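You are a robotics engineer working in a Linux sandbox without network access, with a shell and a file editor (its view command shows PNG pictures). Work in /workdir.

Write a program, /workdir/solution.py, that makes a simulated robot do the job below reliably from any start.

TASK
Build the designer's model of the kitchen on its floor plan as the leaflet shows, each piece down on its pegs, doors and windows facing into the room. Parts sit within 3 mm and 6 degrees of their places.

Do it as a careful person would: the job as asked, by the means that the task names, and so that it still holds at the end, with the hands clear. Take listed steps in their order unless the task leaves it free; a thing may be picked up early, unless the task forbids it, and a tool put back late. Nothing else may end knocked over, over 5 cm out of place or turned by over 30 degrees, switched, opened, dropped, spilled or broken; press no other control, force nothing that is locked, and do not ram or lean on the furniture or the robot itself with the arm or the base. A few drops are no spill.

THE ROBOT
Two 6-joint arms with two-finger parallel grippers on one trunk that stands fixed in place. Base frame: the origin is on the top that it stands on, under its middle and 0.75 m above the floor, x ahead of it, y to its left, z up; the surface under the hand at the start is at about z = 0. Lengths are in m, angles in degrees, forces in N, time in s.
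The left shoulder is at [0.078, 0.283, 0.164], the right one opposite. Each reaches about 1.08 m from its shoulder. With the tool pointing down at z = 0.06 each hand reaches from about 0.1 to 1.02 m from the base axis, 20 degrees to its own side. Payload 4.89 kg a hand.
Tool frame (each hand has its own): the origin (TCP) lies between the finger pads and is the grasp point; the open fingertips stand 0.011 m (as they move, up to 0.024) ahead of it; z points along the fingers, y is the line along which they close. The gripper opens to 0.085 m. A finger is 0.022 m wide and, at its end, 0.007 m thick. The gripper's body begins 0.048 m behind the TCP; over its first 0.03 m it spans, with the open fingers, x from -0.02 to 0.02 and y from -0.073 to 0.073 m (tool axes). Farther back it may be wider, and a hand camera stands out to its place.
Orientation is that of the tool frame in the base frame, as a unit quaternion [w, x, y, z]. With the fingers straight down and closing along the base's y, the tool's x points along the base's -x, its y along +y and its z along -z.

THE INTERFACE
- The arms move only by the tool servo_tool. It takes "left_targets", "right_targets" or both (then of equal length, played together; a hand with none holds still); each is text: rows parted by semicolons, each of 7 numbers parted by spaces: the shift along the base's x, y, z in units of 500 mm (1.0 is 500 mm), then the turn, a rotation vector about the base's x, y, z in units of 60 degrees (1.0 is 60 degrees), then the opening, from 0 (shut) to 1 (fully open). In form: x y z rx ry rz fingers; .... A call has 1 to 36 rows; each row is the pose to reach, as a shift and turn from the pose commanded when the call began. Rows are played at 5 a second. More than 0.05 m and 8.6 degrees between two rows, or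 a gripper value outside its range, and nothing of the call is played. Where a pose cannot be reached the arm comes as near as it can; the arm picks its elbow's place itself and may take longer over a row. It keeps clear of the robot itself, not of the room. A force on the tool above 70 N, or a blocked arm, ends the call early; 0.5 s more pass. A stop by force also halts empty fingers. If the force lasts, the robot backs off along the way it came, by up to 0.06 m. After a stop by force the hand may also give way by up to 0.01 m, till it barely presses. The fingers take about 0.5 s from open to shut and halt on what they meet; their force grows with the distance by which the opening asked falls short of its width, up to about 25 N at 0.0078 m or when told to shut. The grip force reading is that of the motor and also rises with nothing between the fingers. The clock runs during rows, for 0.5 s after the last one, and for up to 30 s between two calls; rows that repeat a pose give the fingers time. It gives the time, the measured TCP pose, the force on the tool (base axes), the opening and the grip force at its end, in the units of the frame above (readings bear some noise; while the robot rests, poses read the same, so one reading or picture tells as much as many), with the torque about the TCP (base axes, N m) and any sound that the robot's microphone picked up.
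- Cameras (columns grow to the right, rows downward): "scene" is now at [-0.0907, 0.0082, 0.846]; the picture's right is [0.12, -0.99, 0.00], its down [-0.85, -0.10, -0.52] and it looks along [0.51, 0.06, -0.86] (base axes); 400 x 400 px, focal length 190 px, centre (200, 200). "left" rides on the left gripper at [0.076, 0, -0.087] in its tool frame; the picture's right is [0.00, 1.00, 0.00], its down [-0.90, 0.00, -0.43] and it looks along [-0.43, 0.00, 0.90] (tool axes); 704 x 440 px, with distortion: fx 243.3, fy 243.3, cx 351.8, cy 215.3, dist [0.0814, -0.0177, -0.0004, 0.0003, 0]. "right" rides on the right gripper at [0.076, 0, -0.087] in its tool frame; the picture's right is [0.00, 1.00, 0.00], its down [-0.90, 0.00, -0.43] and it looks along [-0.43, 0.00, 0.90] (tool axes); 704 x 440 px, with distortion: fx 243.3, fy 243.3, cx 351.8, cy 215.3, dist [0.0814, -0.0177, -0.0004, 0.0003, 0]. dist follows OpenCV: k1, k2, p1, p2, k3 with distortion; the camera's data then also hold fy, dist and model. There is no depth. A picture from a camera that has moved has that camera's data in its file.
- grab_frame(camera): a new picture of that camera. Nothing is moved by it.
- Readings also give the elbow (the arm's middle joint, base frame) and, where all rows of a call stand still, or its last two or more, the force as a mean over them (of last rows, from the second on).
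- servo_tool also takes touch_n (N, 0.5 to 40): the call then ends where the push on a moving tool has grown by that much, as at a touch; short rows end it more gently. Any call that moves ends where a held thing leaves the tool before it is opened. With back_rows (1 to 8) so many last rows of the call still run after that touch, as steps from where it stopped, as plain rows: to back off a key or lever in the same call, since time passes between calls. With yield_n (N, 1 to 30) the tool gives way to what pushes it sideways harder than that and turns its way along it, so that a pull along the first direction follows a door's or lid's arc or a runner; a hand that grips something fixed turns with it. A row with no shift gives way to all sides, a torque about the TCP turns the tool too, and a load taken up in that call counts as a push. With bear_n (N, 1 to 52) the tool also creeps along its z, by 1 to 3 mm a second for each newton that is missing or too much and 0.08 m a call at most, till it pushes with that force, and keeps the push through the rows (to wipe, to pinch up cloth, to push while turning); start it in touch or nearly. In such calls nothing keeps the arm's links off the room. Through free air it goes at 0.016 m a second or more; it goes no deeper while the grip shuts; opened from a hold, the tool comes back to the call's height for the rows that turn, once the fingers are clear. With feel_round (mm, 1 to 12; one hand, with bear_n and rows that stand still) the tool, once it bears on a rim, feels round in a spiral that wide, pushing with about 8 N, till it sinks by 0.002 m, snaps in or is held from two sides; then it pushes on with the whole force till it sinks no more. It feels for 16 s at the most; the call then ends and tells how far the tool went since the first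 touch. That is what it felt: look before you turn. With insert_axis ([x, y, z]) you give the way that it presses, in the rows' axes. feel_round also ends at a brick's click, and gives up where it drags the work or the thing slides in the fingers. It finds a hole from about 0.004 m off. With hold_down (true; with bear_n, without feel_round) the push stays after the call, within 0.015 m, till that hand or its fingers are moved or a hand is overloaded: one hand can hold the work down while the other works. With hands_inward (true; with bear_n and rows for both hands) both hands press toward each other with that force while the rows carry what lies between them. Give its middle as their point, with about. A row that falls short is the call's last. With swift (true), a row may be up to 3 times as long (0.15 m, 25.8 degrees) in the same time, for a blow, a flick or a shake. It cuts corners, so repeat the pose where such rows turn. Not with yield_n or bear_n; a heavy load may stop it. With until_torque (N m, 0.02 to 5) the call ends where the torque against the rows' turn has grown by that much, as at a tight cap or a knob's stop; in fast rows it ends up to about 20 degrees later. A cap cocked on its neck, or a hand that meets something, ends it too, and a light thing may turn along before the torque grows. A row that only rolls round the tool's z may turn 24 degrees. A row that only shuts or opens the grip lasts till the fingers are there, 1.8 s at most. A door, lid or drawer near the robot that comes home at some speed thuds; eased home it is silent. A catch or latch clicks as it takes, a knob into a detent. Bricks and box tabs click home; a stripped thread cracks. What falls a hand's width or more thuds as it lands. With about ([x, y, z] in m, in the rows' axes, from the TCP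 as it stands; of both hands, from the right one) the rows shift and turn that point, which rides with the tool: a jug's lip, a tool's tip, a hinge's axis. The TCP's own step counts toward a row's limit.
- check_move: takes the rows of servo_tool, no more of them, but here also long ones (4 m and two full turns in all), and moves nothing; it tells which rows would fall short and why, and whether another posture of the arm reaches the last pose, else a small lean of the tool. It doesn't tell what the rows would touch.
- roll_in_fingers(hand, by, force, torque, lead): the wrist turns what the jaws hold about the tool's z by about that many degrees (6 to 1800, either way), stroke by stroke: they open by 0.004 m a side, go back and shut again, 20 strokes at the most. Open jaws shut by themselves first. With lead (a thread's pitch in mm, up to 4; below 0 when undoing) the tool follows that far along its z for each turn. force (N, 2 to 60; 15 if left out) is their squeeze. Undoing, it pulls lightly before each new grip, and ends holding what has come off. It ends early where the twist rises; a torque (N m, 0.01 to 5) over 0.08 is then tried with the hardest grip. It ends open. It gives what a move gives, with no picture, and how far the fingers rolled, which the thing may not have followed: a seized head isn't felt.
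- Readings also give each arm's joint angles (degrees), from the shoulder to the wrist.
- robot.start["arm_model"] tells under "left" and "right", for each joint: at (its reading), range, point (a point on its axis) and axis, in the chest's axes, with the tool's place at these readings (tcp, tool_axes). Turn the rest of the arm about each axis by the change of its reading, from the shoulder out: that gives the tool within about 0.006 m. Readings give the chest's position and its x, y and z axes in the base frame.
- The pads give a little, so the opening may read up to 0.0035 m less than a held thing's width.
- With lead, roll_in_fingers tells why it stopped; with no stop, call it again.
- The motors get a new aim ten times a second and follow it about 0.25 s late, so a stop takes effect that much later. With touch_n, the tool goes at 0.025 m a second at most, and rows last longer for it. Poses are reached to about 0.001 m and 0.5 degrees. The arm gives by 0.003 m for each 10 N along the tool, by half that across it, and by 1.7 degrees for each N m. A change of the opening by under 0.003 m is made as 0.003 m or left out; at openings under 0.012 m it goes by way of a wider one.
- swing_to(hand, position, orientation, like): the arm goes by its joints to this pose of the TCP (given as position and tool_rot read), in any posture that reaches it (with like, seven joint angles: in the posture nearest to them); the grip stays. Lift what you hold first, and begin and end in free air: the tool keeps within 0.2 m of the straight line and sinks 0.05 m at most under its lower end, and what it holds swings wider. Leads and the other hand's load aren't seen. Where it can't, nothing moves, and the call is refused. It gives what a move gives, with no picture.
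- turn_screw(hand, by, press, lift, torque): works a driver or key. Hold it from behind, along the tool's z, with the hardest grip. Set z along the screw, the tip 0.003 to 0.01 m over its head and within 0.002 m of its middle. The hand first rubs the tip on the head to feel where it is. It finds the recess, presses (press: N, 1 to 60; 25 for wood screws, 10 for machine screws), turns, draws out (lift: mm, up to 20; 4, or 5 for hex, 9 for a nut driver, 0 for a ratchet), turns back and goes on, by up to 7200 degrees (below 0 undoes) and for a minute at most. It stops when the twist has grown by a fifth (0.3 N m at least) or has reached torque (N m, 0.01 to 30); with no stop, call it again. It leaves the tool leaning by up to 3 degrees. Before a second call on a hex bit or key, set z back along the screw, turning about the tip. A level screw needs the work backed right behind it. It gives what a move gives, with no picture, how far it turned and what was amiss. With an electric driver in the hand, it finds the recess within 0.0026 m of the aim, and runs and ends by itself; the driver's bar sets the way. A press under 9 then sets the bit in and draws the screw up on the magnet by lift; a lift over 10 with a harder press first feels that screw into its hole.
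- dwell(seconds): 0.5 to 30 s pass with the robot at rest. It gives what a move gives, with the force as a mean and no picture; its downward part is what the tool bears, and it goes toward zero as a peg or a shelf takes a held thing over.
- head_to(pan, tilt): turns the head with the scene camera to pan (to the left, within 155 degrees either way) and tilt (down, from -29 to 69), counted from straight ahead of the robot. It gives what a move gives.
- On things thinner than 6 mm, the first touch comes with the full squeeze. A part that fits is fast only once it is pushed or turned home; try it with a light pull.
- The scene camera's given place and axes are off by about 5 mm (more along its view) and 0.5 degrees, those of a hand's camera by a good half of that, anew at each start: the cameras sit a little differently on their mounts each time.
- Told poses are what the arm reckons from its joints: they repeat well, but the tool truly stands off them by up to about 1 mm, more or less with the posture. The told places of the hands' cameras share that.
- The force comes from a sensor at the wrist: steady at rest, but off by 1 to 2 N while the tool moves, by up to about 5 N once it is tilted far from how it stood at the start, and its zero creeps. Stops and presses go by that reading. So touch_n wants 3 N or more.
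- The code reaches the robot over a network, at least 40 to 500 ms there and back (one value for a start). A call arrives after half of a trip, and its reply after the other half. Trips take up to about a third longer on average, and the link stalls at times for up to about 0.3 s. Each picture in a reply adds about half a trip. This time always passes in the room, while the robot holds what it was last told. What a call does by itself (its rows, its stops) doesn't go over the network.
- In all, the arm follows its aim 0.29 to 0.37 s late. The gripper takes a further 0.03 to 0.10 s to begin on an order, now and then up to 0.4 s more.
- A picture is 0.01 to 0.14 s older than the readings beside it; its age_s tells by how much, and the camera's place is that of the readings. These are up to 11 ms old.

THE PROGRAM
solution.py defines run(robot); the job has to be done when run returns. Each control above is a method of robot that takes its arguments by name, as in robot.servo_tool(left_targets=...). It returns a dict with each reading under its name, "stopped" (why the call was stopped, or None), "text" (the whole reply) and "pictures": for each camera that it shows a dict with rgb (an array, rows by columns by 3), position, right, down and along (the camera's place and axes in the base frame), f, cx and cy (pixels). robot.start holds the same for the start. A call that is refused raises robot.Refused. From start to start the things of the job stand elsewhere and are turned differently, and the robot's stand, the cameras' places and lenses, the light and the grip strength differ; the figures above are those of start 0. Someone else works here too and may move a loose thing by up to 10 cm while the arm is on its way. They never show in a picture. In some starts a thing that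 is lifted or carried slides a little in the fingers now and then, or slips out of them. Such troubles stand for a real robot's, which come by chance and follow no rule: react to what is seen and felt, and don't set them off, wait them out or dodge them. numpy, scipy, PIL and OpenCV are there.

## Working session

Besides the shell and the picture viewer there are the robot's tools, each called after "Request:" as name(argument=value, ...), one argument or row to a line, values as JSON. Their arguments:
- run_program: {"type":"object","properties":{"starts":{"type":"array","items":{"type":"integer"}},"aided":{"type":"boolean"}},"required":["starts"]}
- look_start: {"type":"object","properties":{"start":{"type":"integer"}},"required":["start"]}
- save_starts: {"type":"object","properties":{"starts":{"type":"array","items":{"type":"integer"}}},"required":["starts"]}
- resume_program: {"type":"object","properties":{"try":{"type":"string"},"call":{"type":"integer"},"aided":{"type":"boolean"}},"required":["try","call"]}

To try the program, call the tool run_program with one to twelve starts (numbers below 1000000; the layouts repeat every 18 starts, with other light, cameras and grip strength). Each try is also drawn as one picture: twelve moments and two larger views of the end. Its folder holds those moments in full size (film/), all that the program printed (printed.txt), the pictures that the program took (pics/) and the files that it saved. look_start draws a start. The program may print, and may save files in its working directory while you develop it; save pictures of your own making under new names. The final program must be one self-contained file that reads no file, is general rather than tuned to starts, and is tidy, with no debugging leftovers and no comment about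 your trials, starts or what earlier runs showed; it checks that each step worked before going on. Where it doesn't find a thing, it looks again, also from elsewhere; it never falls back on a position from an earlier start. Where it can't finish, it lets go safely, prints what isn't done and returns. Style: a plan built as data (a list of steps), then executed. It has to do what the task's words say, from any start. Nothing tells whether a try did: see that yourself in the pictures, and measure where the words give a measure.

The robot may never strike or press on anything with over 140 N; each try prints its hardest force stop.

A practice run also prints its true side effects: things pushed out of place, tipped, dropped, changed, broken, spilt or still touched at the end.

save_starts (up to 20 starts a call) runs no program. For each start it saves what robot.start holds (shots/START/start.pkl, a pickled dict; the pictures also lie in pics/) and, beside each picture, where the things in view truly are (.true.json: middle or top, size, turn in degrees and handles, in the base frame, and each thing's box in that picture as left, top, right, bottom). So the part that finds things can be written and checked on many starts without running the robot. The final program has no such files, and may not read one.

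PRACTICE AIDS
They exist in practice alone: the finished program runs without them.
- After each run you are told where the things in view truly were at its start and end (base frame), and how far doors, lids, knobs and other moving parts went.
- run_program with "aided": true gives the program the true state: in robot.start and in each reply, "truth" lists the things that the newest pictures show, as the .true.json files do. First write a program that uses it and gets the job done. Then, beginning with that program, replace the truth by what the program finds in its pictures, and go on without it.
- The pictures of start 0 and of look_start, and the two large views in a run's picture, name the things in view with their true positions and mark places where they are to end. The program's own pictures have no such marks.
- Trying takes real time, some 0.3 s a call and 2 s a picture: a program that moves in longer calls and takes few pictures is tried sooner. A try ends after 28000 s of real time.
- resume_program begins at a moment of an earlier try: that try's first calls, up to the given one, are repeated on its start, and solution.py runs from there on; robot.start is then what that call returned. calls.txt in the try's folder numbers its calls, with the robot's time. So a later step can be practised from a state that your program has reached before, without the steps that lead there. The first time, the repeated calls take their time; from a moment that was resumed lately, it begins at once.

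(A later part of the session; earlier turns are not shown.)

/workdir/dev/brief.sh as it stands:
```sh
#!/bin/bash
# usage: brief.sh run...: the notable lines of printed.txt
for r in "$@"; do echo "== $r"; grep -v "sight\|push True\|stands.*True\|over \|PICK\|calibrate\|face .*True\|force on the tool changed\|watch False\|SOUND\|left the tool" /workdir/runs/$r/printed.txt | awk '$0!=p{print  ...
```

Request:
run_program(
  starts=[22,2,5,9,10,11],
  aided=true,
)

```text
start 22: the program ran to its end; ended at 1605 s after 642 calls; force stops 0; side effects: none; picture: runs/020_start22/film.png
truly, at the start (base frame, m): model floor middle [0.362, 0.054, 0.013], turned -91.0 degrees; model drawer chest middle [0.138, -0.238, 0.028], turned -44.0 degrees; model beadboard niche middle [0.299, -0.186, 0.017], turned 90.0 degrees; model china cupboard middle [0.388, -0.244, 0.024], turned -60.0 degrees; model pantry middle [0.405, -0.318, 0.066], turned -75.0 degrees; model pantry middle [0.578, -0.265, 0.066], turned 138.0 degrees; model crown molding middle [0.253, -0.263, 0.006], turned -90.0 degrees; model fridge middle [0.632, 0.312, 0.052], turned 90.0 degrees; model fridge cupboard middle [0.626, 0.443, 0.016], turned 61.0 degrees; model island base middle [0.33, 0.361, 0.025], turned 178.0 degrees; model sink unit middle [0.507, 0.328, 0.024], turned -122.0 degrees; model sink counter middle [0.403, 0.366, 0.012], turned 175.0 degrees; model microwave middle [0.569, -0.381, 0.009], turned -99.0 degrees; model pedal bin middle [0.3, -0.291, 0.012], turned -16.0 degrees; model hutch wall middle [0.442, 0.543, 0.078], turned 2.0 degrees; model arch middle [0.444, 0.493, 0.078], turned 2.0 degrees
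truly, at the end (base frame, m): model floor middle [0.362, 0.054, 0.013], turned -91.0 degrees; model drawer chest middle [0.456, -0.037, 0.048], turned -91.0 degrees; model beadboard niche middle [0.464, -0.037, 0.087], turned -91.0 degrees; model china cupboard middle [0.462, -0.037, 0.121], turned -91.0 degrees; model pantry middle [0.457, 0.017, 0.086], turned -91.0 degrees; model pantry middle [0.456, -0.092, 0.086], turned -91.0 degrees; model crown molding middle [0.456, -0.037, 0.151], turned -91.0 degrees; model fridge middle [0.453, 0.058, 0.072], turned -91.0 degrees; model fridge cupboard middle [0.453, 0.058, 0.134], turned -91.0 degrees; model island base middle [0.308, 0.087, 0.045], turned -91.0 degrees; model island top middle [0.195, 0.356, 0.005], turned -34.0 degrees; model sink unit middle [0.313, 0.195, 0.044], turned -91.0 degrees; model sink counter middle [0.403, 0.366, 0.012], turned 175.0 degrees; model microwave middle [0.569, -0.381, 0.009], turned -99.0 degrees; model pedal bin middle [0.3, -0.291, 0.012], turned -16.0 degrees; model hutch wall middle [0.442, 0.543, 0.078], turned 2.0 degrees
lustrade True 0.76/0.73/95 [0.2,-0.0,-0.8][-0.0,0.7,-0.1] looks 0 true None
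 1004 PICK island top right [0.19,0.36,0.0] w55 o71 contact [0.0,-42.0,7.0] lean 12 merit -0.27
 1048   over 0.87 true-est [0.1,0.2,0.0] -180
Trouble: the fingers don't get to the island top.
 1072 examine island top True 0.87 -> 0.86 [0.19,0.36,0.0] true-est [0.1,0.5,0.0] -180
 1072 PICK island top right [0.19,0.36,0.0] w55 o71 contact [0.0,-42.0,7.0] lean 12 merit -0.27
 1114   over 0.91 true-est [0.1,0.4,0.0] -180
Trouble: the fingers don't get to the island top.
 1142 examine island top True 0.91 -> 0.81 [0.19,0.36,0.0] true-est [0.2,0.4,0.0] -180
Trouble: the island top can't be taken.
 1191 examine island top True 0.81 -> 0.86 [0.19,0.36,0.0] true-est [0.1,0.3,0.0] -180
 1191 PICK island top right [0.19,0.36,0.0] w55 o71 contact [0.0,-42.0,7.0] lean 12 merit -0.27
 1230   over 0.85 true-est [0.0,0.2,0.0] -180
Trouble: the fingers don't get to the island top.
 1255 examine island top True 0.85 -> 0.81 [0.19,0.36,0.0] true-est [0.2,0.4,0.0] -180
 1255 PICK island top right [0.19,0.36,0.0] w55 o71 contact [0.0,-42.0,7.0] lean 12 merit -0.27
 1298   over 0.89 true-est [0.2,0.4,0.0] -180
Trouble: the fingers don't get to the island top.
 1325 examine island top True 0.89 -> 0.86 [0.19,0.36,0.0] true-est [0.4,0.2,0.0] -180
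Trouble: the island top can't be taken.
 1374 examine island top True 0.86 -> 0.87 [0.19,0.36,0.0] true-est [0.3,0.4,0.0] -180
 1374 PICK island top right [0.19,0.36,0.0] w55 o71 contact [0.0,-42.0,7.0] lean 12 merit -0.27
 1414   over 0.87 true-est [0.1,0.3,0.0] -180
Trouble: the fingers don't get to the island top.
 1438 examine island top True 0.87 -> 0.85 [0.19,0.36,0.0] true-est [0.2,0.4,0.0] -180
 1438 PICK island top right [0.19,0.36,0.0] w55 o71 contact [0.0,-42.0,7.0] lean 12 merit -0.27
 1481   over 0.91 true-est [0.4,0.4,0.0] -180
Trouble: the fingers don't get to the island top.
 1508 examine island top True 0.91 -> 0.82 [0.19,0.36,0.0] true-est [0.3,0.3,0.0] -180
Trouble: the island top can't be taken.
 1558 examine island top True 0.82 -> 0.87 [0.19,0.36,0.0] true-est [0.1,0.2,0.0] -180
 1558 PICK island top right [0.19,0.36,0.0] w55 o71 contact [0.0,-42.0,7.0] lean 12 merit -0.27
 1597   over 0.85 true-est [-0.2,0.1,0.0] -180
Trouble: the fingers don't get to the island top.
Stopped: the troubles can't be mended.
Not in place: island top, sink counter, pedal bin, microwave, hutch wall, arch, patio door wall, window wall.
 1605 end cpu 511 pics 169

start 2: the program ran to its end; ended at 2490 s after 1068 calls; force stops 0; side effects: none; picture: runs/020_start2/film.png
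truly, at the start (base frame, m): model floor middle [0.35, 0.058, 0.013], turned -94.0 degrees; model drawer chest middle [0.625, -0.249, 0.028], turned -155.0 degrees; model beadboard niche middle [0.263, -0.283, 0.017], turned -50.0 degrees; model china cupboard middle [0.389, -0.202, 0.024], turned 70.0 degrees; model pantry middle [0.253, 0.151, 0.034], turned -173.0 degrees; model pantry middle [0.555, -0.447, 0.066], turned 98.0 degrees; model crown molding middle [0.272, -0.189, 0.006], turned -2.0 degrees; model fridge middle [0.601, 0.327, 0.052], turned -62.0 degrees; model fridge cupboard middle [0.513, 0.328, 0.016], turned 71.0 degrees; model island base middle [0.367, 0.336, 0.025], turned 93.0 degrees; model sink unit middle [0.629, 0.447, 0.024], turned -180.0 degrees; model sink counter middle [0.448, 0.41, 0.012], turned 83.0 degrees; model microwave middle [0.403, -0.304, 0.009], turned -51.0 degrees; model hutch wall middle [0.319, 0.53, 0.078], turned -2.0 degrees; model arch middle [0.318, 0.48, 0.078], turned -2.0 degrees; model patio door wall middle [0.37, -0.377, 0.071], turned -89.0 degrees
truly, at the end (base frame, m): model floor middle [0.35, 0.058, 0.013], turned -94.0 degrees; model drawer chest middle [0.439, -0.039, 0.048], turned -94.0 degrees; model beadboard niche middle [0.446, -0.039, 0.087], turned -94.0 degrees; model china cupboard middle [0.444, -0.039, 0.121], turned -94.0 degrees; model pantry middle [0.442, 0.016, 0.086], turned -94.0 degrees; model pantry middle [0.435, -0.093, 0.086], turned -94.0 degrees; model crown molding middle [0.438, -0.038, 0.151], turned 86.0 degrees; model fridge middle [0.441, 0.057, 0.072], turned -94.0 degrees; model fridge cupboard middle [0.441, 0.057, 0.134], turned -94.0 degrees; model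 island base middle [0.298, 0.095, 0.045], turned -94.0 degrees; model island top middle [0.298, 0.095, 0.068], turned -94.0 degrees; model sink unit middle [0.309, 0.202, 0.044], turned -94.0 degrees; model sink counter middle [0.309, 0.202, 0.073], turned -94.0 degrees; model microwave middle [0.357, 0.201, 0.08], turned -94.0 degrees; model pedal bin middle [0.422, 0.193, 0.032], turned -156.0 degrees; model hutch wall middle [0.464, -0.01, 0.09], turned 86.0 degrees
6.0] lean 0 merit 0.97
 2199   over 0.90 true-est None
 2219   sight* 0.90 0.93 0.81/0.84/84 at [-9.3,-0.9,152.8][0.1,-0.4,-0.0] slid [0.8,-0.3,0.3][-0.1,0.1,-0.1] sd1.0 true None
 2229   sight* 0.91 0.92 0.94/0.91/279 at [-9.3,0.2,16.4][-0.0,0.4,-0.1] slid [0.0,-0.1,0.2][-0.0,-0.2,-0.2] sd0.3 true None
 2234   sight* 0.92 0.91 0.91/0.86/252 at [0.0,-0.1,7.9][0.1,-0.0,-0.0] slid [-0.1,0.2,0.4][-0.0,-0.2,-0.1] sd0.3 true None
 2245   push True [0.9,0.0,-0.2] -0.1 [0.9,0.2,-0.4] -0.3 [0.7,0.3,-0.5] -0.2 [1.0,0.0,2.0] 1.3
 2245   sight* 0.92 0.92 0.94/0.88/257 at [0.0,0.5,0.1][0.1,0.1,-0.0] slid [-0.2,-0.0,0.7][-0.1,-0.4,-0.1] sd0.4 true None
 2250   stands arch True 1.00/1.00/90 [0.4,0.0,0.1][-0.0,-0.5,0.1] looks 0 true None
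 2250 PICK patio door wall right [0.37,-0.38,0.07] w12 o28 contact [0.0,0.0,110.0] lean 0 merit 0.97
 2275   over 0.96 true-est None
 2312   sight* 0.85 0.90 0.96/0.96/138 at [9.8,-9.8,152.2][-0.4,-0.2,-0.0] slid [0.3,-0.0,-0.1][-0.6,-0.0,0.0] sd0.9 true None
 2322   sight* 0.86 0.90 1.00/1.00/230 at [8.7,-10.0,16.2][0.2,-0.0,0.0] slid [-0.0,-1.4,-0.0][-0.1,0.1,-0.1] sd0.4 true [-0.9,-0.1,0.2] 0
 2328   sight* 0.89 0.91 0.94/0.96/226 at [0.4,0.1,7.5][0.3,0.0,-0.0] slid [0.4,-0.7,-0.7][-0.2,0.1,0.0] sd0.4 true [-0.6,-0.2,-0.8] 0
 2340   push True [-0.4,-0.1,0.0] 0.2 [-0.2,-0.5,-0.1] 0.1 [-0.2,-0.4,0.0] 0.2 [-0.5,-0.1,1.2] 0.4 [-2.9,-0.3,5.2] 1.4
 2340   sight* 0.89 0.90 0.99/0.99/166 at [0.6,0.5,-0.3][0.1,-0.2,0.1] slid [0.3,-1.0,-0.6][-0.3,0.1,0.1] sd0.9 true [-1.4,-0.3,0.7] 0
 2345   stands patio door wall True 1.00/1.00/146 [0.0,0.4,-0.8][0.3,0.0,0.1] looks 0 true None
 2345 PICK window wall right [0.37,-0.43,0.06] w12 o28 contact [0.0,0.0,95.0] lean 0 merit 0.97
 2372   over 0.94 true-est None
 2412   sight* 0.90 0.92 1.00/1.00/44 at [-8.9,-10.5,151.4][-0.4,-0.0,-0.3] slid [0.4,-0.0,-0.6][-0.6,0.0,-0.0] sd2.2 true None
 2422   sight* 0.92 0.97 0.90/0.89/192 at [-10.2,-8.2,14.8][0.3,0.8,0.1] slid [0.2,-0.0,-1.7][-0.4,0.5,-0.0] sd0.3 true None
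 2427   sight* 0.90 0.95 0.97/0.98/206 at [1.4,0.3,9.2][-0.1,-0.8,-0.5] slid [0.3,0.1,-0.7][-0.4,0.1,-0.1] sd0.3 true None
 2440   push True [0.5,-0.1,0.1] 0.1 [0.0,-0.1,1.4] 0.8 [-0.2,0.4,0.4] 0.1 [0.9,0.0,1.6] 0.7 [0.6,-0.6,4.3] 1.5
 2440   sight* 0.92 0.93 0.99/1.00/173 at [-0.1,-0.5,-0.7][-0.0,-0.1,0.0] slid [-0.2,0.2,-0.8][-0.4,0.1,-0.1] sd0.4 true None
 2446   stands window wall True 0.99/0.99/146 [0.0,0.5,-0.1][0.5,0.1,0.2] looks 0 true None
The kitchen is built.
 2490 end cpu 344 pics 277

start 5: the program ran to its end; ended at 1867 s after 897 calls; force stops 0; side effects: none; picture: runs/020_start5/film.png
truly, at the start (base frame, m): model floor middle [0.36, -0.049, 0.013], turned -85.0 degrees; model drawer chest middle [0.17, -0.291, 0.028], turned -136.0 degrees; model beadboard niche middle [0.347, -0.347, 0.017], turned 104.0 degrees; model china cupboard middle [0.407, -0.332, 0.024], turned -87.0 degrees; model pantry middle [0.61, -0.353, 0.066], turned -110.0 degrees; model crown molding middle [0.232, -0.414, 0.006], turned 2.0 degrees; model fridge middle [0.555, 0.314, 0.052], turned -69.0 degrees; model fridge cupboard middle [0.54, 0.226, 0.016], turned 150.0 degrees; model island base middle [0.333, 0.241, 0.025], turned -180.0 degrees; model island top middle [0.253, 0.234, 0.005], turned 8.0 degrees; model sink unit middle [0.472, 0.235, 0.024], turned 178.0 degrees; model sink counter middle [0.412, 0.223, 0.012], turned 179.0 degrees; model pedal bin middle [0.657, -0.349, 0.012], turned 96.0 degrees; model hutch wall middle [0.334, 0.398, 0.078], turned 5.0 degrees; model arch middle [0.338, 0.349, 0.078], turned 5.0 degrees; model patio door wall middle [0.373, -0.478, 0.071], turned -90.0 degrees
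truly, at the end (base frame, m): model floor middle [0.36, -0.049, 0.013], turned -85.0 degrees; model drawer chest middle [0.462, -0.13, 0.048], turned -85.0 degrees; model beadboard niche middle [0.469, -0.129, 0.087], turned -85.0 degrees; model china cupboard middle [0.467, -0.129, 0.121], turned -86.0 degrees; model pantry middle [0.458, -0.076, 0.086], turned -85.0 degrees; model pantry middle [0.467, -0.184, 0.086], turned -86.0 degrees; model crown molding middle [0.462, -0.13, 0.151], turned -85.0 degrees; model fridge middle [0.45, -0.036, 0.072], turned -86.0 degrees; model fridge cupboard middle [0.45, -0.035, 0.134], turned -85.0 degrees; model island base middle [0.302, -0.02, 0.045], turned -85.0 degrees; model island top middle [0.302, -0.02, 0.068], turned -85.0 degrees; model sink counter middle [0.298, 0.087, 0.073], turned -85.0 degrees; model pedal bin middle [0.41, 0.096, 0.032], turned 95.0 degrees; model hutch wall middle [0.484, -0.098, 0.09], turned 95.0 degrees; model arch middle [0.47, 0.074, 0.09], turned 95.0 degrees; model patio door wall middle [0.367, -0.214, 0.083], turned -85.0 degrees
0.4,-0.1,-3.6][0.0,0.3,-0.1] sd0.3 true None
 1640   sight* 0.87 0.90 0.95/0.91/286 at [-0.1,0.0,8.0][0.2,-0.0,-0.2] slid [-0.2,-0.1,-3.6][0.0,0.1,-0.0] sd0.4 true None
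 1650   push True [1.2,0.0,1.6] 0.1 [1.1,0.2,0.5] 0.1 [0.6,0.4,0.9] 0.1 [0.5,0.5,3.5] 1.1
 1650   sight* 0.83 0.89 0.98/0.97/295 at [-0.3,0.3,0.1][0.0,-0.1,0.1] slid [-0.0,0.2,-3.2][-0.2,0.2,-0.1] sd0.3 true None
 1655   stands arch True 1.00/1.00/91 [0.2,0.0,0.7][-0.0,-0.3,0.1] looks 0 true None
 1655 PICK patio door wall right [0.37,-0.48,0.07] w12 o28 contact [0.0,-0.0,110.0] lean 0 merit 0.97
 1674   over 0.94 true-est None
 1695   sight* 0.90 0.89 0.78/0.64/116 SLID 0.95/0.97/117 at [8.7,-10.9,152.0][-0.2,0.3,-0.1] slid [0.3,-1.0,-0.1][-0.2,0.0,0.2] sd0.9 true None
 1705   sight* 0.86 0.90 0.92/0.95/206 at [9.0,-7.9,16.0][0.5,0.1,-0.2] slid [-0.0,-0.8,0.2][0.1,-0.1,0.1] sd0.4 true None
 1710   sight* 0.90 0.89 0.88/0.85/220 at [-0.0,-0.1,8.2][-0.1,-0.2,0.2] slid [0.1,-0.7,-0.2][-0.1,0.1,0.1] sd0.4 true None
 1720   push True [-0.3,-0.7,-0.2] -0.1 [0.0,-0.4,0.0] 0.6 [-0.4,-0.8,0.5] -0.0 [0.7,-0.5,2.9] 1.2
 1720   sight* 0.90 0.89 0.96/0.97/167 at [0.2,0.0,-0.1][0.1,-0.2,0.1] slid [0.4,-0.8,-0.1][0.0,0.0,0.1] sd0.8 true None
 1725   stands patio door wall True 0.97/0.98/158 [0.1,0.8,-1.2][0.5,-0.0,0.0] looks 0 true None
 1725 PICK window wall right [0.37,-0.53,0.06] w12 o28 contact [0.0,0.0,95.0] lean 0 merit 0.97
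 1746   over 0.97 true-est None
 1785   sight* 0.85 0.90 0.98/0.98/45 at [-7.7,-8.6,152.2][-0.2,-0.0,0.2] slid [0.1,-0.0,-0.2][-0.4,0.0,0.0] sd2.2 true None
 1794   sight* 0.88 0.93 0.80/0.75/208 SLID 0.93/0.92/202 at [-9.8,-9.0,16.1][0.3,0.6,0.3] slid [0.2,-1.0,-0.2][0.1,0.8,0.1] sd0.3 true None
 1800   sight* 0.84 0.96 0.94/0.89/225 at [1.7,-0.3,7.6][0.3,-1.0,0.1] slid [0.1,-1.5,0.0][0.2,0.1,-0.1] sd0.2 true None
 1807   push False [-0.1,0.0,1.1] 0.4 [-0.7,-0.2,4.1] 1.2
 1808   sight* 0.85 0.97 0.96/0.98/225 at [0.4,0.2,8.1][-0.1,0.0,0.0] slid [0.1,-0.4,-0.7][0.1,-0.2,-0.0] sd0.3 true None
 1820   push True [0.4,-0.4,0.4] 0.4 [0.4,-0.5,0.1] 0.2 [0.2,-0.2,0.1] 0.4 [0.0,-0.4,0.9] 1.0 [0.2,-0.7,4.6] 2.2
 1820   sight* 0.82 0.93 0.98/0.96/174 at [-0.5,0.2,-0.2][-0.0,-0.0,-0.0] slid [-0.0,-0.4,-0.6][0.1,-0.1,-0.1] sd0.4 true None
 1825   stands window wall True 0.99/0.99/158 [-0.0,-0.6,-0.4][-0.3,-0.0,0.0] looks 0 true None
 1859   stands china cupboard True 0.95/0.96/21 [0.2,-0.4,-0.2][-0.1,-0.2,0.5] looks 0 true [-0.6,0.2,0.5] -1
The kitchen is built.
 1867 end cpu 268 pics 244

start 9: the program ran to its end; ended at 1660 s after 820 calls; force stops 0; side effects: none; picture: runs/020_start9/film.png
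truly, at the start (base frame, m): model floor middle [0.337, 0.04, 0.013], turned -90.0 degrees; model drawer chest middle [0.126, -0.259, 0.028], turned -2.0 degrees; model beadboard niche middle [0.333, -0.187, 0.017], turned 37.0 degrees; model china cupboard middle [0.136, -0.163, 0.024], turned -1.0 degrees; model pantry middle [0.465, -0.184, 0.066], turned -122.0 degrees; model pantry middle [0.444, -0.295, 0.066], turned -132.0 degrees; model crown molding middle [0.23, -0.27, 0.006], turned -99.0 degrees; model fridge middle [0.542, 0.356, 0.052], turned 69.0 degrees; model fridge cupboard middle [0.668, 0.332, 0.016], turned -63.0 degrees; model island base middle [0.327, 0.353, 0.025], turned 171.0 degrees; model island top middle [0.229, 0.345, 0.005], turned -13.0 degrees; model sink unit middle [0.474, 0.325, 0.024], turned -174.0 degrees; model sink counter middle [0.412, 0.307, 0.012], turned 175.0 degrees; model hutch wall middle [0.399, 0.537, 0.078], turned 4.0 degrees; model arch middle [0.402, 0.487, 0.078], turned 4.0 degrees; model patio door wall middle [0.299, -0.39, 0.071], turned -86.0 degrees
truly, at the end (base frame, m): model floor middle [0.337, 0.04, 0.013], turned -90.0 degrees; model drawer chest middle [0.432, -0.05, 0.048], turned -90.0 degrees; model beadboard niche middle [0.44, -0.05, 0.087], turned -90.0 degrees; model china cupboard middle [0.438, -0.05, 0.121], turned -90.0 degrees; model pantry middle [0.432, 0.005, 0.086], turned -90.0 degrees; model pantry middle [0.433, -0.104, 0.086], turned -91.0 degrees; model crown molding middle [0.433, -0.05, 0.151], turned -90.0 degrees; model fridge middle [0.428, 0.046, 0.072], turned -90.0 degrees; model fridge cupboard middle [0.428, 0.045, 0.134], turned -90.0 degrees; model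 island base middle [0.282, 0.073, 0.045], turned -90.0 degrees; model island top middle [0.282, 0.073, 0.068], turned 90.0 degrees; model sink unit middle [0.286, 0.181, 0.044], turned -90.0 degrees; model sink counter middle [0.286, 0.18, 0.073], turned -90.0 degrees; model microwave middle [0.334, 0.182, 0.08], turned -90.0 degrees; model hutch wall middle [0.457, -0.019, 0.09], turned 90.0 degrees; model arch middle [0.457, 0.153, 0.09], turned 90.0 degrees
,0.3,-0.2] sd0.4 true None
 1419   push False [0.3,1.6,2.1] 0.8 [-0.3,1.5,2.9] 1.7 [-0.6,2.1,5.3] 2.7
 1421   sight* 0.87 0.93 0.94/0.86/272 at [0.0,0.4,8.9][-0.0,-0.0,-0.1] slid [-0.3,0.1,-0.4][-0.0,0.2,-0.1] sd0.4 true None
 1430   push True [0.3,0.4,0.3] 0.1 [0.3,0.8,0.4] -0.4 [-0.2,0.5,0.4] -0.2 [0.1,0.5,3.3] 1.2
 1430   sight* 0.88 0.93 0.95/0.89/271 at [-0.3,0.2,0.2][0.1,0.0,-0.1] slid [-0.6,0.1,-0.2][-0.1,0.2,-0.1] sd0.4 true None
 1435   stands arch True 1.00/1.00/90 [0.6,0.1,0.3][0.0,-0.4,-0.1] looks 0 true None
 1435 PICK patio door wall right [0.3,-0.39,0.07] w12 o28 contact [0.0,0.0,110.0] lean 0 merit 0.97
 1453   over 0.96 true-est None
 1490   sight* 0.87 0.91 0.97/0.98/173 at [8.8,-9.1,151.8][0.5,0.2,-0.1] slid [-0.0,-1.4,-1.0][0.3,-0.0,-0.0] sd0.6 true None
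 1499   sight* 0.85 0.87 0.98/0.95/312 at [7.8,-8.1,16.2][0.2,0.2,-0.4] slid [-0.0,-0.9,-1.7][0.4,0.1,-0.1] sd0.3 true None
 1503   sight* 0.91 0.87 0.97/0.98/274 at [0.0,0.2,8.0][0.1,0.3,0.1] slid [-0.0,-1.3,-1.8][0.3,0.2,-0.1] sd0.3 true None
 1513   push True [-1.1,0.2,2.3] 0.4 [0.0,-0.5,-0.5] -0.5 [-0.3,-0.3,-0.3] 0.1 [-3.8,-1.7,6.3] 1.2
 1513   sight* 0.94 0.85 1.00/0.97/276 at [0.8,0.5,0.5][0.3,-0.0,-0.3] slid [-0.2,-0.4,-1.7][0.4,0.1,-0.2] sd0.2 true None
 1517   suspects ['hutch wall', 'crown molding', 'patio door wall']
 1517   stands patio door wall True 1.00/1.00/158 [-0.0,-1.0,-0.9][-0.4,0.0,0.0] looks 0 true None
 1536   stands hutch wall True 1.00/1.00/112 [-0.3,-0.4,-0.3][-0.3,0.1,0.1] looks 1 true [0.3,0.6,-0.0] -180
 1536   stands crown molding True 0.96/0.97/54 [-1.1,0.1,0.1][0.0,0.0,0.1] looks 0 true [0.0,-0.4,0.0] 0
 1536 PICK window wall right [0.3,-0.44,0.06] w12 o28 contact [0.0,0.0,95.0] lean 0 merit 0.97
 1553   over 0.92 true-est None
 1590   sight* 0.90 0.92 1.00/1.00/44 at [-8.7,-10.0,151.3][-0.6,-0.4,-0.4] slid [0.1,-0.0,-0.5][-0.3,0.0,-0.1] sd2.1 true None
 1600   sight* 0.94 0.95 0.97/0.98/200 at [-8.8,-8.6,16.3][0.1,-0.3,0.1] slid [0.1,-0.5,-0.4][-0.2,-0.2,-0.1] sd0.2 true None
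 1604   sight* 0.93 0.96 0.93/0.96/222 at [0.1,0.4,7.6][0.2,0.3,0.1] slid [0.3,-0.5,-0.2][0.0,0.0,0.0] sd0.3 true None
 1614   push True [0.5,0.0,-0.3] -0.4 [0.3,-0.4,-0.2] 0.1 [-0.1,0.1,-0.3] -0.3 [-1.1,-0.1,2.6] 1.0
 1614   sight* 0.90 0.99 1.00/1.00/204 at [-0.5,-0.0,-0.1][0.1,0.3,0.2] slid [0.2,-0.7,-0.3][0.2,-0.0,0.1] sd0.2 true None
 1618   stands window wall True 0.99/1.00/156 [0.0,-1.0,-1.0][-0.5,-0.1,-0.0] looks 0 true None
The kitchen is built.
 1660 end cpu 234 pics 222

start 10: the program ran to its end; ended at 2146 s after 755 calls; force stops 0; side effects: km rails is still touched; picture: runs/020_start10/film.png
truly, at the start (base frame, m): model floor middle [0.353, -0.059, 0.013], turned -85.0 degrees; model drawer chest middle [0.299, -0.329, 0.028], turned 1.0 degrees; model beadboard niche middle [0.52, -0.499, 0.017], turned -130.0 degrees; model china cupboard middle [0.421, -0.359, 0.024], turned -108.0 degrees; model pantry middle [0.476, -0.391, 0.066], turned 11.0 degrees; model pantry middle [0.178, -0.314, 0.066], turned 2.0 degrees; model crown molding middle [0.225, -0.345, 0.006], turned -91.0 degrees; model fridge middle [0.535, 0.263, 0.052], turned 42.0 degrees; model fridge cupboard middle [0.655, 0.26, 0.016], turned 28.0 degrees; model island base middle [0.334, 0.232, 0.025], turned 180.0 degrees; model island top middle [0.242, 0.239, 0.005], turned -4.0 degrees; model sink unit middle [0.459, 0.226, 0.024], turned 174.0 degrees; model sink counter middle [0.399, 0.243, 0.012], turned 178.0 degrees; model hutch wall middle [0.349, 0.408, 0.078], turned -7.0 degrees; model arch middle [0.343, 0.358, 0.078], turned -7.0 degrees; model patio door wall middle [0.332, -0.485, 0.071], turned -91.0 degrees
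truly, at the end (base frame, m): model floor middle [0.353, -0.059, 0.013], turned -85.0 degrees; model drawer chest middle [0.456, -0.139, 0.048], turned -85.0 degrees; model beadboard niche middle [0.464, -0.138, 0.087], turned -85.0 degrees; model china cupboard middle [0.462, -0.138, 0.121], turned -85.0 degrees; model pantry middle [0.462, -0.193, 0.086], turned -85.0 degrees; model pantry middle [0.451, -0.085, 0.086], turned -85.0 degrees; model crown molding middle [0.456, -0.139, 0.151], turned 95.0 degrees; model fridge middle [0.443, -0.044, 0.072], turned -85.0 degrees; model fridge cupboard middle [0.444, -0.044, 0.134], turned -85.0 degrees; model island base middle [0.296, -0.03, 0.045], turned -85.0 degrees; model island top middle [0.242, 0.239, 0.005], turned -4.0 degrees; model sink unit middle [0.29, 0.077, 0.044], turned -85.0 degrees; model sink counter middle [0.399, 0.243, 0.012], turned 178.0 degrees; model pedal bin middle [0.171, -0.249, 0.012], turned -11.0 degrees; model hutch wall middle [0.349, 0.408, 0.078], turned -7.0 degrees; model arch middle [0.343, 0.358, 0.078], turned -7.0 degrees
0.2,-0.2,-0.4] -0
 2007   sight* 0.82 0.84 0.88/0.85/188 at [-0.0,0.3,8.4][-0.0,0.1,-0.2] slid [0.4,-0.0,-1.1][0.1,0.1,-0.1] sd0.4 true [0.0,0.0,-0.3] -0
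 2020   push True [0.8,0.4,-0.4] 0.3 [1.5,-0.2,0.4] 0.1 [0.2,-0.2,0.2] -0.1 [-1.4,-0.5,2.7] 1.0
 2020   sight* 0.85 0.84 0.82/0.82/136 at [-0.2,-0.2,-0.2][0.1,0.0,-0.0] slid [0.4,0.2,-1.0][-0.2,-0.1,0.0] sd0.4 true [0.6,-0.1,0.3] -0
 2027   stands sink unit True 0.99/0.99/121 [-0.0,-0.1,0.7][0.5,-0.0,-0.1] looks 0 true [0.2,0.5,0.5] -0
 2027 PICK balustrade right [0.53,-0.34,0.03] w12 o28 contact [-0.0,0.0,47.0] lean 0 merit 0.97
 2056   over 0.73 true-est None
 2065   set down [0.6,-0.4,0.0]
 2077 STOPPED stopped in row 14 (right hand): the force on the tool changed by as much as was asked; the commanded pose now lies on th
 2104 examine balustrade True 0.73 -> 0.87 [0.6,-0.4,0.03] true-est None
 2104 PICK balustrade right [0.6,-0.4,0.03] w12 o28 contact [-0.0,0.0,47.0] lean 0 merit 0.97
 2121   over 0.92 true-est None
Traceback (most recent call last):
  File "solution.py", line 2493, in run
    _run(Spy(robot))
    ~~~~^^^^^^^^^^^^
  File "solution.py", line 2370, in run
    builder.carry_out(PLAN)
    ~~~~~~~~~~~~~~~~~^^^^^^
  File "solution.py", line 2342, in carry_out
    if self.advance(steps):
       ~~~~~~~~~~~~^^^^^^^
  File "solution.py", line 2334, in advance
    self.place(self.holder, step)
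    ~~~~~~~~~~^^^^^^^^^^^^^^^^^^^
  File "solution.py", line 2299, in place
    self.seat(arm, step)
    ~~~~~~~~~^^^^^^^^^^^
  File "solution.py", line 2142, in seat
    watched = self.watch(arm, site.floor @ place, eyes) or watched
              ~~~~~~~~~~^^^^^^^^^^^^^^^^^^^^^^^^^^^^^^^
  File "solution.py", line 2414, in g
    r = f(self, *a, **k)
  File "solution.py", line 2090, in watch
    self.go(other, tool)
    ~~~~~~~^^^^^^^^^^^^^
  File "solution.py", line 1753, in go
    arm.move(corner, CARRY_PACE if arm.load else 1)
    ~~~~~~~~^^^^^^^^^^^^^^^^^^^^^^^^^^^^^^^^^^^^^^^
  File "solution.py", line 1178, in move
    poses = self.between(self.aim, end, pace * ROW_SHIFT, pace * ROW_TURN, eased=True)
  File "solution.py", line 1140, in between
    (yaw, lean), (end_yaw, end_lean) = self.yaw_and_lean(start), self.yaw_and_lean(end)
                                       ~~~~~~~~~~~~~~~~~^^^^^^^
  File "solution.py", line 1135, in yaw_and_lean
    about = posture.heading + posture.twist
            ^^^^^^^^^^^^^^^
AttributeError: 'NoneType' object has no attribute 'heading'

 2145 end cpu 502 pics 198

start 11: the program ran to its end; ended at 2230 s after 1023 calls; force stops 0; side effects: none; picture: runs/020_start11/film.png
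truly, at the start (base frame, m): model floor middle [0.263, -0.071, 0.013], turned -93.0 degrees; model drawer chest middle [0.191, -0.321, 0.028], turned -88.0 degrees; model beadboard niche middle [0.243, -0.317, 0.017], turned -90.0 degrees; model china cupboard middle [0.307, -0.332, 0.024], turned -76.0 degrees; model pantry middle [0.453, -0.437, 0.066], turned -180.0 degrees; model pantry middle [0.187, -0.408, 0.066], turned 159.0 degrees; model crown molding middle [-0.04, -0.299, 0.006], turned -22.0 degrees; model fridge middle [0.502, 0.301, 0.052], turned -101.0 degrees; model fridge cupboard middle [0.492, 0.206, 0.016], turned -165.0 degrees; model island base middle [0.233, 0.222, 0.025], turned 180.0 degrees; model island top middle [0.099, 0.264, 0.005], turned 8.0 degrees; model sink unit middle [0.371, 0.22, 0.024], turned 172.0 degrees; model sink counter middle [0.297, 0.221, 0.012], turned -179.0 degrees; model hutch wall middle [0.305, 0.418, 0.078], turned 4.0 degrees; model arch middle [0.308, 0.368, 0.078], turned 4.0 degrees; model patio door wall middle [0.315, -0.505, 0.071], turned -90.0 degrees
truly, at the end (base frame, m): model floor middle [0.263, -0.071, 0.013], turned -93.0 degrees; model drawer chest middle [0.354, -0.165, 0.048], turned -93.0 degrees; model beadboard niche middle [0.362, -0.165, 0.087], turned -93.0 degrees; model china cupboard middle [0.36, -0.165, 0.121], turned -93.0 degrees; model pantry middle [0.352, -0.219, 0.086], turned -93.0 degrees; model pantry middle [0.356, -0.11, 0.086], turned -92.0 degrees; model crown molding middle [0.354, -0.164, 0.151], turned -92.0 degrees; model fridge middle [0.354, -0.069, 0.072], turned -93.0 degrees; model fridge cupboard middle [0.354, -0.069, 0.134], turned -92.0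 degrees; model island base middle [0.209, -0.035, 0.045], turned -92.0 degrees; model island top middle [0.209, -0.035, 0.068], turned -92.0 degrees; model sink unit middle [0.218, 0.072, 0.044], turned -92.0 degrees; model sink counter middle [0.218, 0.072, 0.073], turned -92.0 degrees; model microwave middle [0.266, 0.072, 0.08], turned -92.0 degrees; model pedal bin middle [0.331, 0.066, 0.032], turned -108.0 degrees; model hutch wall middle [0.38, -0.135, 0.09], turned 87.0 degrees
0.0,0.0,98.0] lean 0 merit 0.94
 1918   over 0.96 true-est None
 1956   sight* 0.90 0.93 0.98/0.98/50 at [-7.9,-9.9,150.7][-0.5,-0.1,0.3] slid [0.3,-0.0,-0.8][-0.5,0.0,-0.0] sd2.2 true None
 1965   sight* 0.93 0.95 1.00/1.00/207 at [-10.5,-8.1,15.8][0.4,0.7,0.0] slid [-0.1,0.1,-0.9][-0.1,0.8,0.1] sd0.3 true None
 1969   sight* 0.93 0.96 0.99/0.99/230 at [0.4,-0.2,8.6][-0.2,-0.5,-0.1] slid [0.5,-0.3,-0.9][-0.0,0.0,-0.1] sd0.2 true None
 1980   push True [0.2,-0.3,0.5] 0.5 [0.1,-0.1,0.2] 0.2 [0.8,-0.3,0.6] 0.2 [0.0,-1.5,3.9] 0.5
 1980   sight* 0.92 0.90 1.00/1.00/185 at [-0.4,-0.2,-0.8][-0.0,0.0,-0.1] slid [0.2,-0.3,-1.0][-0.0,0.1,-0.0] sd0.4 true None
 1985   stands window wall True 0.98/0.98/150 [0.0,-0.6,-1.4][-0.6,-0.0,0.0] looks 0 true None
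 1985 PICK patio door wall right [0.32,-0.51,0.07] w12 o28 contact [0.0,0.0,110.0] lean 0 merit 0.97
 2012   over 0.91 true-est [-0.1,0.5,0.5] 0
Trouble: the patio door wall has tipped in the fingers.
 2054   set down [0.6,-0.42,0.0]
 2078 STOPPED stopped in row 15 (right hand): the force on the tool changed by as much as was asked; the commanded pose now lies on th
 2082   suspects ['hutch wall']
 2091   stands hutch wall True 0.97/0.98/249 [-0.8,0.0,-1.5][-0.2,-0.2,0.0] looks 1 true [0.8,-0.8,-0.0] 180
 2112 examine patio door wall True 0.91 -> 0.96 [0.6,-0.43,0.06] true-est [-0.6,0.1,0.5] 0
 2112 PICK patio door wall right [0.6,-0.43,0.06] w12 o28 contact [0.0,0.0,110.0] lean 0 merit 0.97
 2122   over 0.96 true-est [-0.4,0.2,0.5] 0
 2154   sight* 0.85 0.93 0.47/0.62/94 SLID 0.64/0.75/107 at [8.0,-10.1,146.0][-0.3,-0.2,-0.1] slid [-0.1,-1.0,-6.5][0.1,0.1,0.0] sd0.9 true None
 2163   sight* 0.84 0.90 0.65/0.62/202 SLID 1.00/1.00/214 at [8.9,-8.3,9.4][0.2,-0.0,-0.0] slid [-0.4,-1.0,-12.2][0.1,0.1,0.0] sd0.3 true [-0.2,-0.5,-12.7] -0
 2168   sight* 0.86 0.90 0.93/0.94/227 at [0.4,0.9,7.9][0.2,-0.1,-0.1] slid [-0.1,-1.0,-13.6][-0.1,0.3,-0.0] sd0.4 true [-0.6,0.2,-12.7] -0
 2179   push True [0.5,-0.4,0.7] 0.6 [0.6,0.2,0.6] 0.3 [0.6,0.6,0.2] 0.4 [1.3,0.8,1.6] 0.7 [0.1,0.4,5.3] 1.8
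 2179   sight* 0.84 0.90 1.00/1.00/172 at [1.1,0.2,-0.4][-0.0,-0.3,0.0] slid [0.0,-1.1,-13.5][0.0,0.0,0.0] sd0.9 true [-0.9,-0.8,-12.2] -0
 2183   suspects ['hutch wall', 'patio door wall']
 2183   stands patio door wall True 0.99/0.99/146 [0.0,-0.5,-1.4][-0.5,-0.0,0.1] looks 0 true None
 2199   stands hutch wall True 0.95/0.97/125 [-0.2,0.0,-1.4][-0.1,-0.0,-0.2] looks 1 true [1.0,-0.0,-0.0] 180
The kitchen is built.
 2230 end cpu 377 pics 260
```

```bash
cd /workdir; N=28 dev/brief.sh 020_start2 020_start5 020_start9 020_start11 | cut -c1-120; N=60 dev/brief.sh 020_start10 | cut -c1-120 | grep -v "^  \|^Trace"; grep -A1 "PICK hutch" runs/020*/printed.txt -A2 | grep sight | cut -c1-175
```

```text
== 020_start2
  105 survey [0.35,0.058] -94.1 missing ['pantry'] []
  158   set down [0.67,-0.35,0.0]
  193 examine drawer chest True 0.94 -> 0.91 [0.68,-0.35,0.02] true-est [0.8,0.6,0.0] -0
  206 detect [0.46,0.9,-0.57,-0.13] missing ['pantry'] [('sink ', 87, '[0.448,0.41,0.005]', '[0.0,0.0,1.0]'), ('drawe', 
  234 detect [0.46,0.9,-0.57,-0.13] missing ['pantry'] [('sink ', 87, '[0.448,0.41,0.005]', '[0.0,0.0,1.0]'), ('drawe', 
  234 detect [-0.2,0.8,-0.66,0.66] missing ['pantry'] [('sink ', 87, '[0.448,0.41,0.005]', '[0.0,0.0,1.0]'), ('drawe', 9
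  272 detect [-0.07,0.37,-0.37,0.07] missing ['pantry'] [('sink ', 87, '[0.448,0.41,0.005]', '[0.0,0.0,1.0]'), ('drawe',
  293 examine pantry False 0.60 -> 0.55 [0.26,0.05,0.04] true-est [-12.5,105.8,-5.0] 101
  306 examine pantry False 0.60 -> 0.44 [0.22,-0.01,0.09] true-est [36.2,165.8,-54.4] 95
  316 examine pantry True 0.59 -> 0.78 [0.23,-0.01,0.04] true-est [18.0,159.3,-2.3] 11
Trouble: the pantry isn't where it was.
  352 examine pantry False 0.55 -> 0.00 [0.23,-0.01,0.04] true-est [19.3,158.7,-1.9] 12
  366 detect [0.01,0.45,-0.23,0.21] missing [] [('drawe', 90, '[0.675,-0.35,0.025]', '[0.0,0.0,1.0]'), ('pantr', 91, '[0
  412   set down [0.28,0.33,0.0]
  455 examine pantry True 0.95 -> 0.89 [0.28,0.32,0.06] true-est [-0.3,-0.0,0.5] -0
 1177   push False [-1.3,0.4,2.9] 1.4 [-1.3,0.4,6.2] 2.1
 1186   push False [0.4,1.7,2.4] 0.8 [0.1,1.4,3.4] 1.6
 1194   push False [0.0,1.9,5.2] 1.8
 1202   push False [0.3,-2.4,3.1] 0.8 [-0.1,-2.3,3.6] 1.7
 1210   push False [-0.4,2.0,6.0] 2.5
Trouble: the fingers don't get to the island top.
 1514 examine island top True 0.77 -> 0.89 [0.2,0.35,0.0] true-est [-0.4,-0.1,0.0] 180
Trouble: the fingers don't get to the island top.
 1563 examine island top True 0.87 -> 0.89 [0.2,0.35,0.0] true-est [-0.5,-0.2,0.0] 180
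Trouble: the fingers don't get to the island top.
 1617 examine island top True 0.84 -> 0.93 [0.2,0.35,0.0] true-est [-0.7,-0.2,0.0] 180
Trouble: the fingers don't get to the island top.
 1666 examine island top True 0.93 -> 0.93 [0.2,0.35,0.0] true-est [-0.7,-0.1,0.0] 180
== 020_start5
  100 survey [0.36,-0.049] -85.3 missing ['pantry'] []
  149   set down [0.2,-0.27,0.0]
Trouble: the right arm fell short.
  164   set down [0.28,-0.35,0.0]
  201 examine drawer chest True 0.93 -> 0.90 [0.27,-0.35,0.02] true-est [-0.7,0.2,0.0] 0
  213 detect [0.05,0.49,-0.57,-0.13] missing ['pantry'] [('sink ', 82, '[0.472,0.234,0.02]', '[0.0,0.0,1.0]'), ('drawe',
  243 detect [0.05,0.49,-0.57,-0.13] missing ['pantry'] [('sink ', 82, '[0.472,0.234,0.02]', '[0.0,0.0,1.0]'), ('drawe',
  243 detect [-0.2,0.8,-0.66,0.66] missing [] [('drawe', 89, '[0.275,-0.35,0.025]', '[0.0,0.0,1.0]'), ('pantr', 91, '[0.
  806   set down [0.35,-0.37,0.0]
  854 examine crown molding True 0.85 -> 0.79 [0.35,-0.38,0.01] true-est [0.3,-0.3,0.0] 0
 1132   push False [-0.3,0.5,0.0] 0.5 [-0.2,0.2,1.0] 0.2 [0.0,3.3,3.8] 1.1
 1142   push False [-0.2,-0.3,0.8] 0.4 [0.0,0.9,2.6] 1.0 [-1.0,2.6,5.7] 1.4
 1151   push False [-0.2,0.6,2.4] 1.0 [-0.5,1.8,4.3] 1.9
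 1807   push False [-0.1,0.0,1.1] 0.4 [-0.7,-0.2,4.1] 1.2
The kitchen is built.
 1867 end cpu 268 pics 244
== 020_start9
   97 survey [0.338,0.039] -90.1 missing [] []
  824   push False [0.3,-0.3,1.4] 1.1 [-0.7,0.1,3.8] 2.0
 1157   set down [0.35,-0.3,0.0]
 1190 examine pedal bin True 0.86 -> 0.86 [0.35,-0.3,0.01] true-est [-0.5,-0.0,0.5] 79
 1419   push False [0.3,1.6,2.1] 0.8 [-0.3,1.5,2.9] 1.7 [-0.6,2.1,5.3] 2.7
 1517   suspects ['hutch wall', 'crown molding', 'patio door wall']
The kitchen is built.
 1660 end cpu 234 pics 222
== 020_start11
   97 survey [0.263,-0.071] -92.6 missing ['crown molding'] []
  458   set down [0.32,-0.42,0.0]
  493 examine pantry True 0.94 -> 0.90 [0.32,-0.42,0.06] true-est [-0.9,-0.1,0.5] -0
  507 detect [0.1,0.54,-0.64,-0.2] missing ['crown molding'] [('micro', 89, '[0.247,-0.419,0.008]', '[0.0,0.0,1.0]'), ('
  531 examine crown molding False 0.61 -> 0.47 [0.48,-0.34,0.01] true-est [-515.7,45.2,-0.0] -122
  548 examine crown molding False 0.60 -> 0.24 [0.23,-0.21,0.04] true-est [-271.2,-91.9,-34.7] -27
  570 examine crown molding False 0.59 -> 0.47 [0.46,-0.34,0.01] true-est [-498.9,44.0,-0.0] -106
  594 detect [0.1,0.54,-0.64,-0.2] missing ['crown molding'] [('micro', 92, '[0.247,-0.419,0.008]', '[0.0,0.0,1.0]'), ('
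  632 examine crown molding False 0.56 -> 0.53 [0.28,-0.21,0.04] true-est [-318.2,-84.5,-30.8] -20
  632 detect [-0.2,0.8,-0.66,0.66] missing [] [('pantr', 91, '[0.325,-0.425,0.062]', '[0.0,0.0,1.0]'), ('crown', 93, '[-
 1210   set down [0.55,0.28,0.0]
 1249 examine island top True 0.92 -> 0.88 [0.55,0.27,0.0] true-est [-0.7,0.1,0.0] -0
Trouble: the sink counter has left the fingers.
 1366 detect [0.07,0.51,-0.01,0.43] missing [] [('micro', 91, '[0.247,-0.419,0.008]', '[0.0,0.0,1.0]'), ('sink ', 91, '[
 1547   set down [0.28,-0.32,0.0]
 1585 examine pedal bin True 0.77 -> 0.80 [0.28,-0.32,0.01] true-est [-1.0,-0.2,0.5] -105
Trouble: the patio door wall isn't where it was.
 1906 examine patio door wall True 0.83 -> 0.96 [0.32,-0.51,0.07] true-est None
Trouble: the patio door wall has tipped in the fingers.
 2054   set down [0.6,-0.42,0.0]
 2082   suspects ['hutch wall']
 2112 examine patio door wall True 0.91 -> 0.96 [0.6,-0.43,0.06] true-est [-0.6,0.1,0.5] 0
 2183   suspects ['hutch wall', 'patio door wall']
The kitchen is built.
 2230 end cpu 377 pics 260
== 020_start10
Trouble: the right arm fell short.
 1005 detect [0.53,0.97,-0.47,-0.03] missing ['microwave'] [('sink ', 88, '[0.459,0.226,0.021]', '[0.0,0.0,1.0]'), ('pan
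 1032 detect [0.53,0.97,-0.27,0.17] missing ['microwave'] [('sink ', 88, '[0.459,0.226,0.021]', '[0.0,0.0,1.0]'), ('pant
 1056 examine microwave False 0.57 -> 0.17 [0.78,0.11,0.01] true-est None
 1097 detect [0.53,0.97,-0.27,0.17] missing ['microwave'] [('sink ', 88, '[0.459,0.226,0.021]', '[0.0,0.0,1.0]'), ('pant
 1147 detect [-0.22,0.22,0.33,0.77] missing ['microwave'] [('sink ', 88, '[0.459,0.226,0.021]', '[0.0,0.0,1.0]'), ('pant
 1147 detect [-0.22,0.22,0.33,0.77] missing ['microwave'] [('sink ', 88, '[0.459,0.226,0.021]', '[0.0,0.0,1.0]'), ('pant
 1251 detect [0.43,0.87,-0.82,-0.38] missing ['microwave'] [('sink ', 88, '[0.459,0.226,0.021]', '[0.0,0.0,1.0]'), ('pan
 1285 detect [0.43,0.87,-0.82,-0.38] missing ['microwave'] [('sink ', 88, '[0.459,0.226,0.021]', '[0.0,0.0,1.0]'), ('pan
 1318 detect [0.03,0.47,-0.82,-0.38] missing [] [('pantr', 97, '[0.325,-0.325,0.063]', '[0.0,0.0,1.0]'), ('micro', 87, '
 1702   set down [0.28,-0.32,0.0]
 1748 examine knee wall True 0.91 -> 0.91 [0.28,-0.32,0.03] true-est None
 1916   push False [-1.2,-1.1,3.3] 0.7
 2065   set down [0.6,-0.4,0.0]
 2104 examine balustrade True 0.73 -> 0.87 [0.6,-0.4,0.03] true-est None
runs/020_start11/printed.txt- 1782   sight* 0.89 0.87 0.50/0.40/115 SLID 0.89/0.90/123 at [-16.1,8.5,144.2][-0.0,3.1,-0.1] slid [-0.2,0.2,-1.5][0.0,-3.5,0.0] sd0.6 true [-0.4,
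runs/020_start2/printed.txt- 2152   sight* 0.92 0.89 0.96/0.96/95 at [-8.9,9.8,151.4][0.1,0.2,0.3] slid [-0.2,-0.0,-0.1][0.0,0.0,-0.0] sd0.8 true [-0.0,0.1,-0.4] 180
runs/020_start5/printed.txt- 1560   sight* 0.89 0.88 0.95/0.83/103 at [-8.8,9.2,151.4][-0.3,0.3,0.1] slid [-0.5,0.2,-0.9][0.2,-0.2,-0.0] sd0.7 true [-0.4,0.0,-0.1] 0
runs/020_start9/printed.txt- 1335   sight* 0.92 0.90 0.94/0.82/104 at [-9.6,9.0,151.2][-0.1,0.2,0.3] slid [-0.8,0.3,-0.9][-0.1,0.0,-0.2] sd0.7 true [-1.2,0.2,-0.5] -0
```

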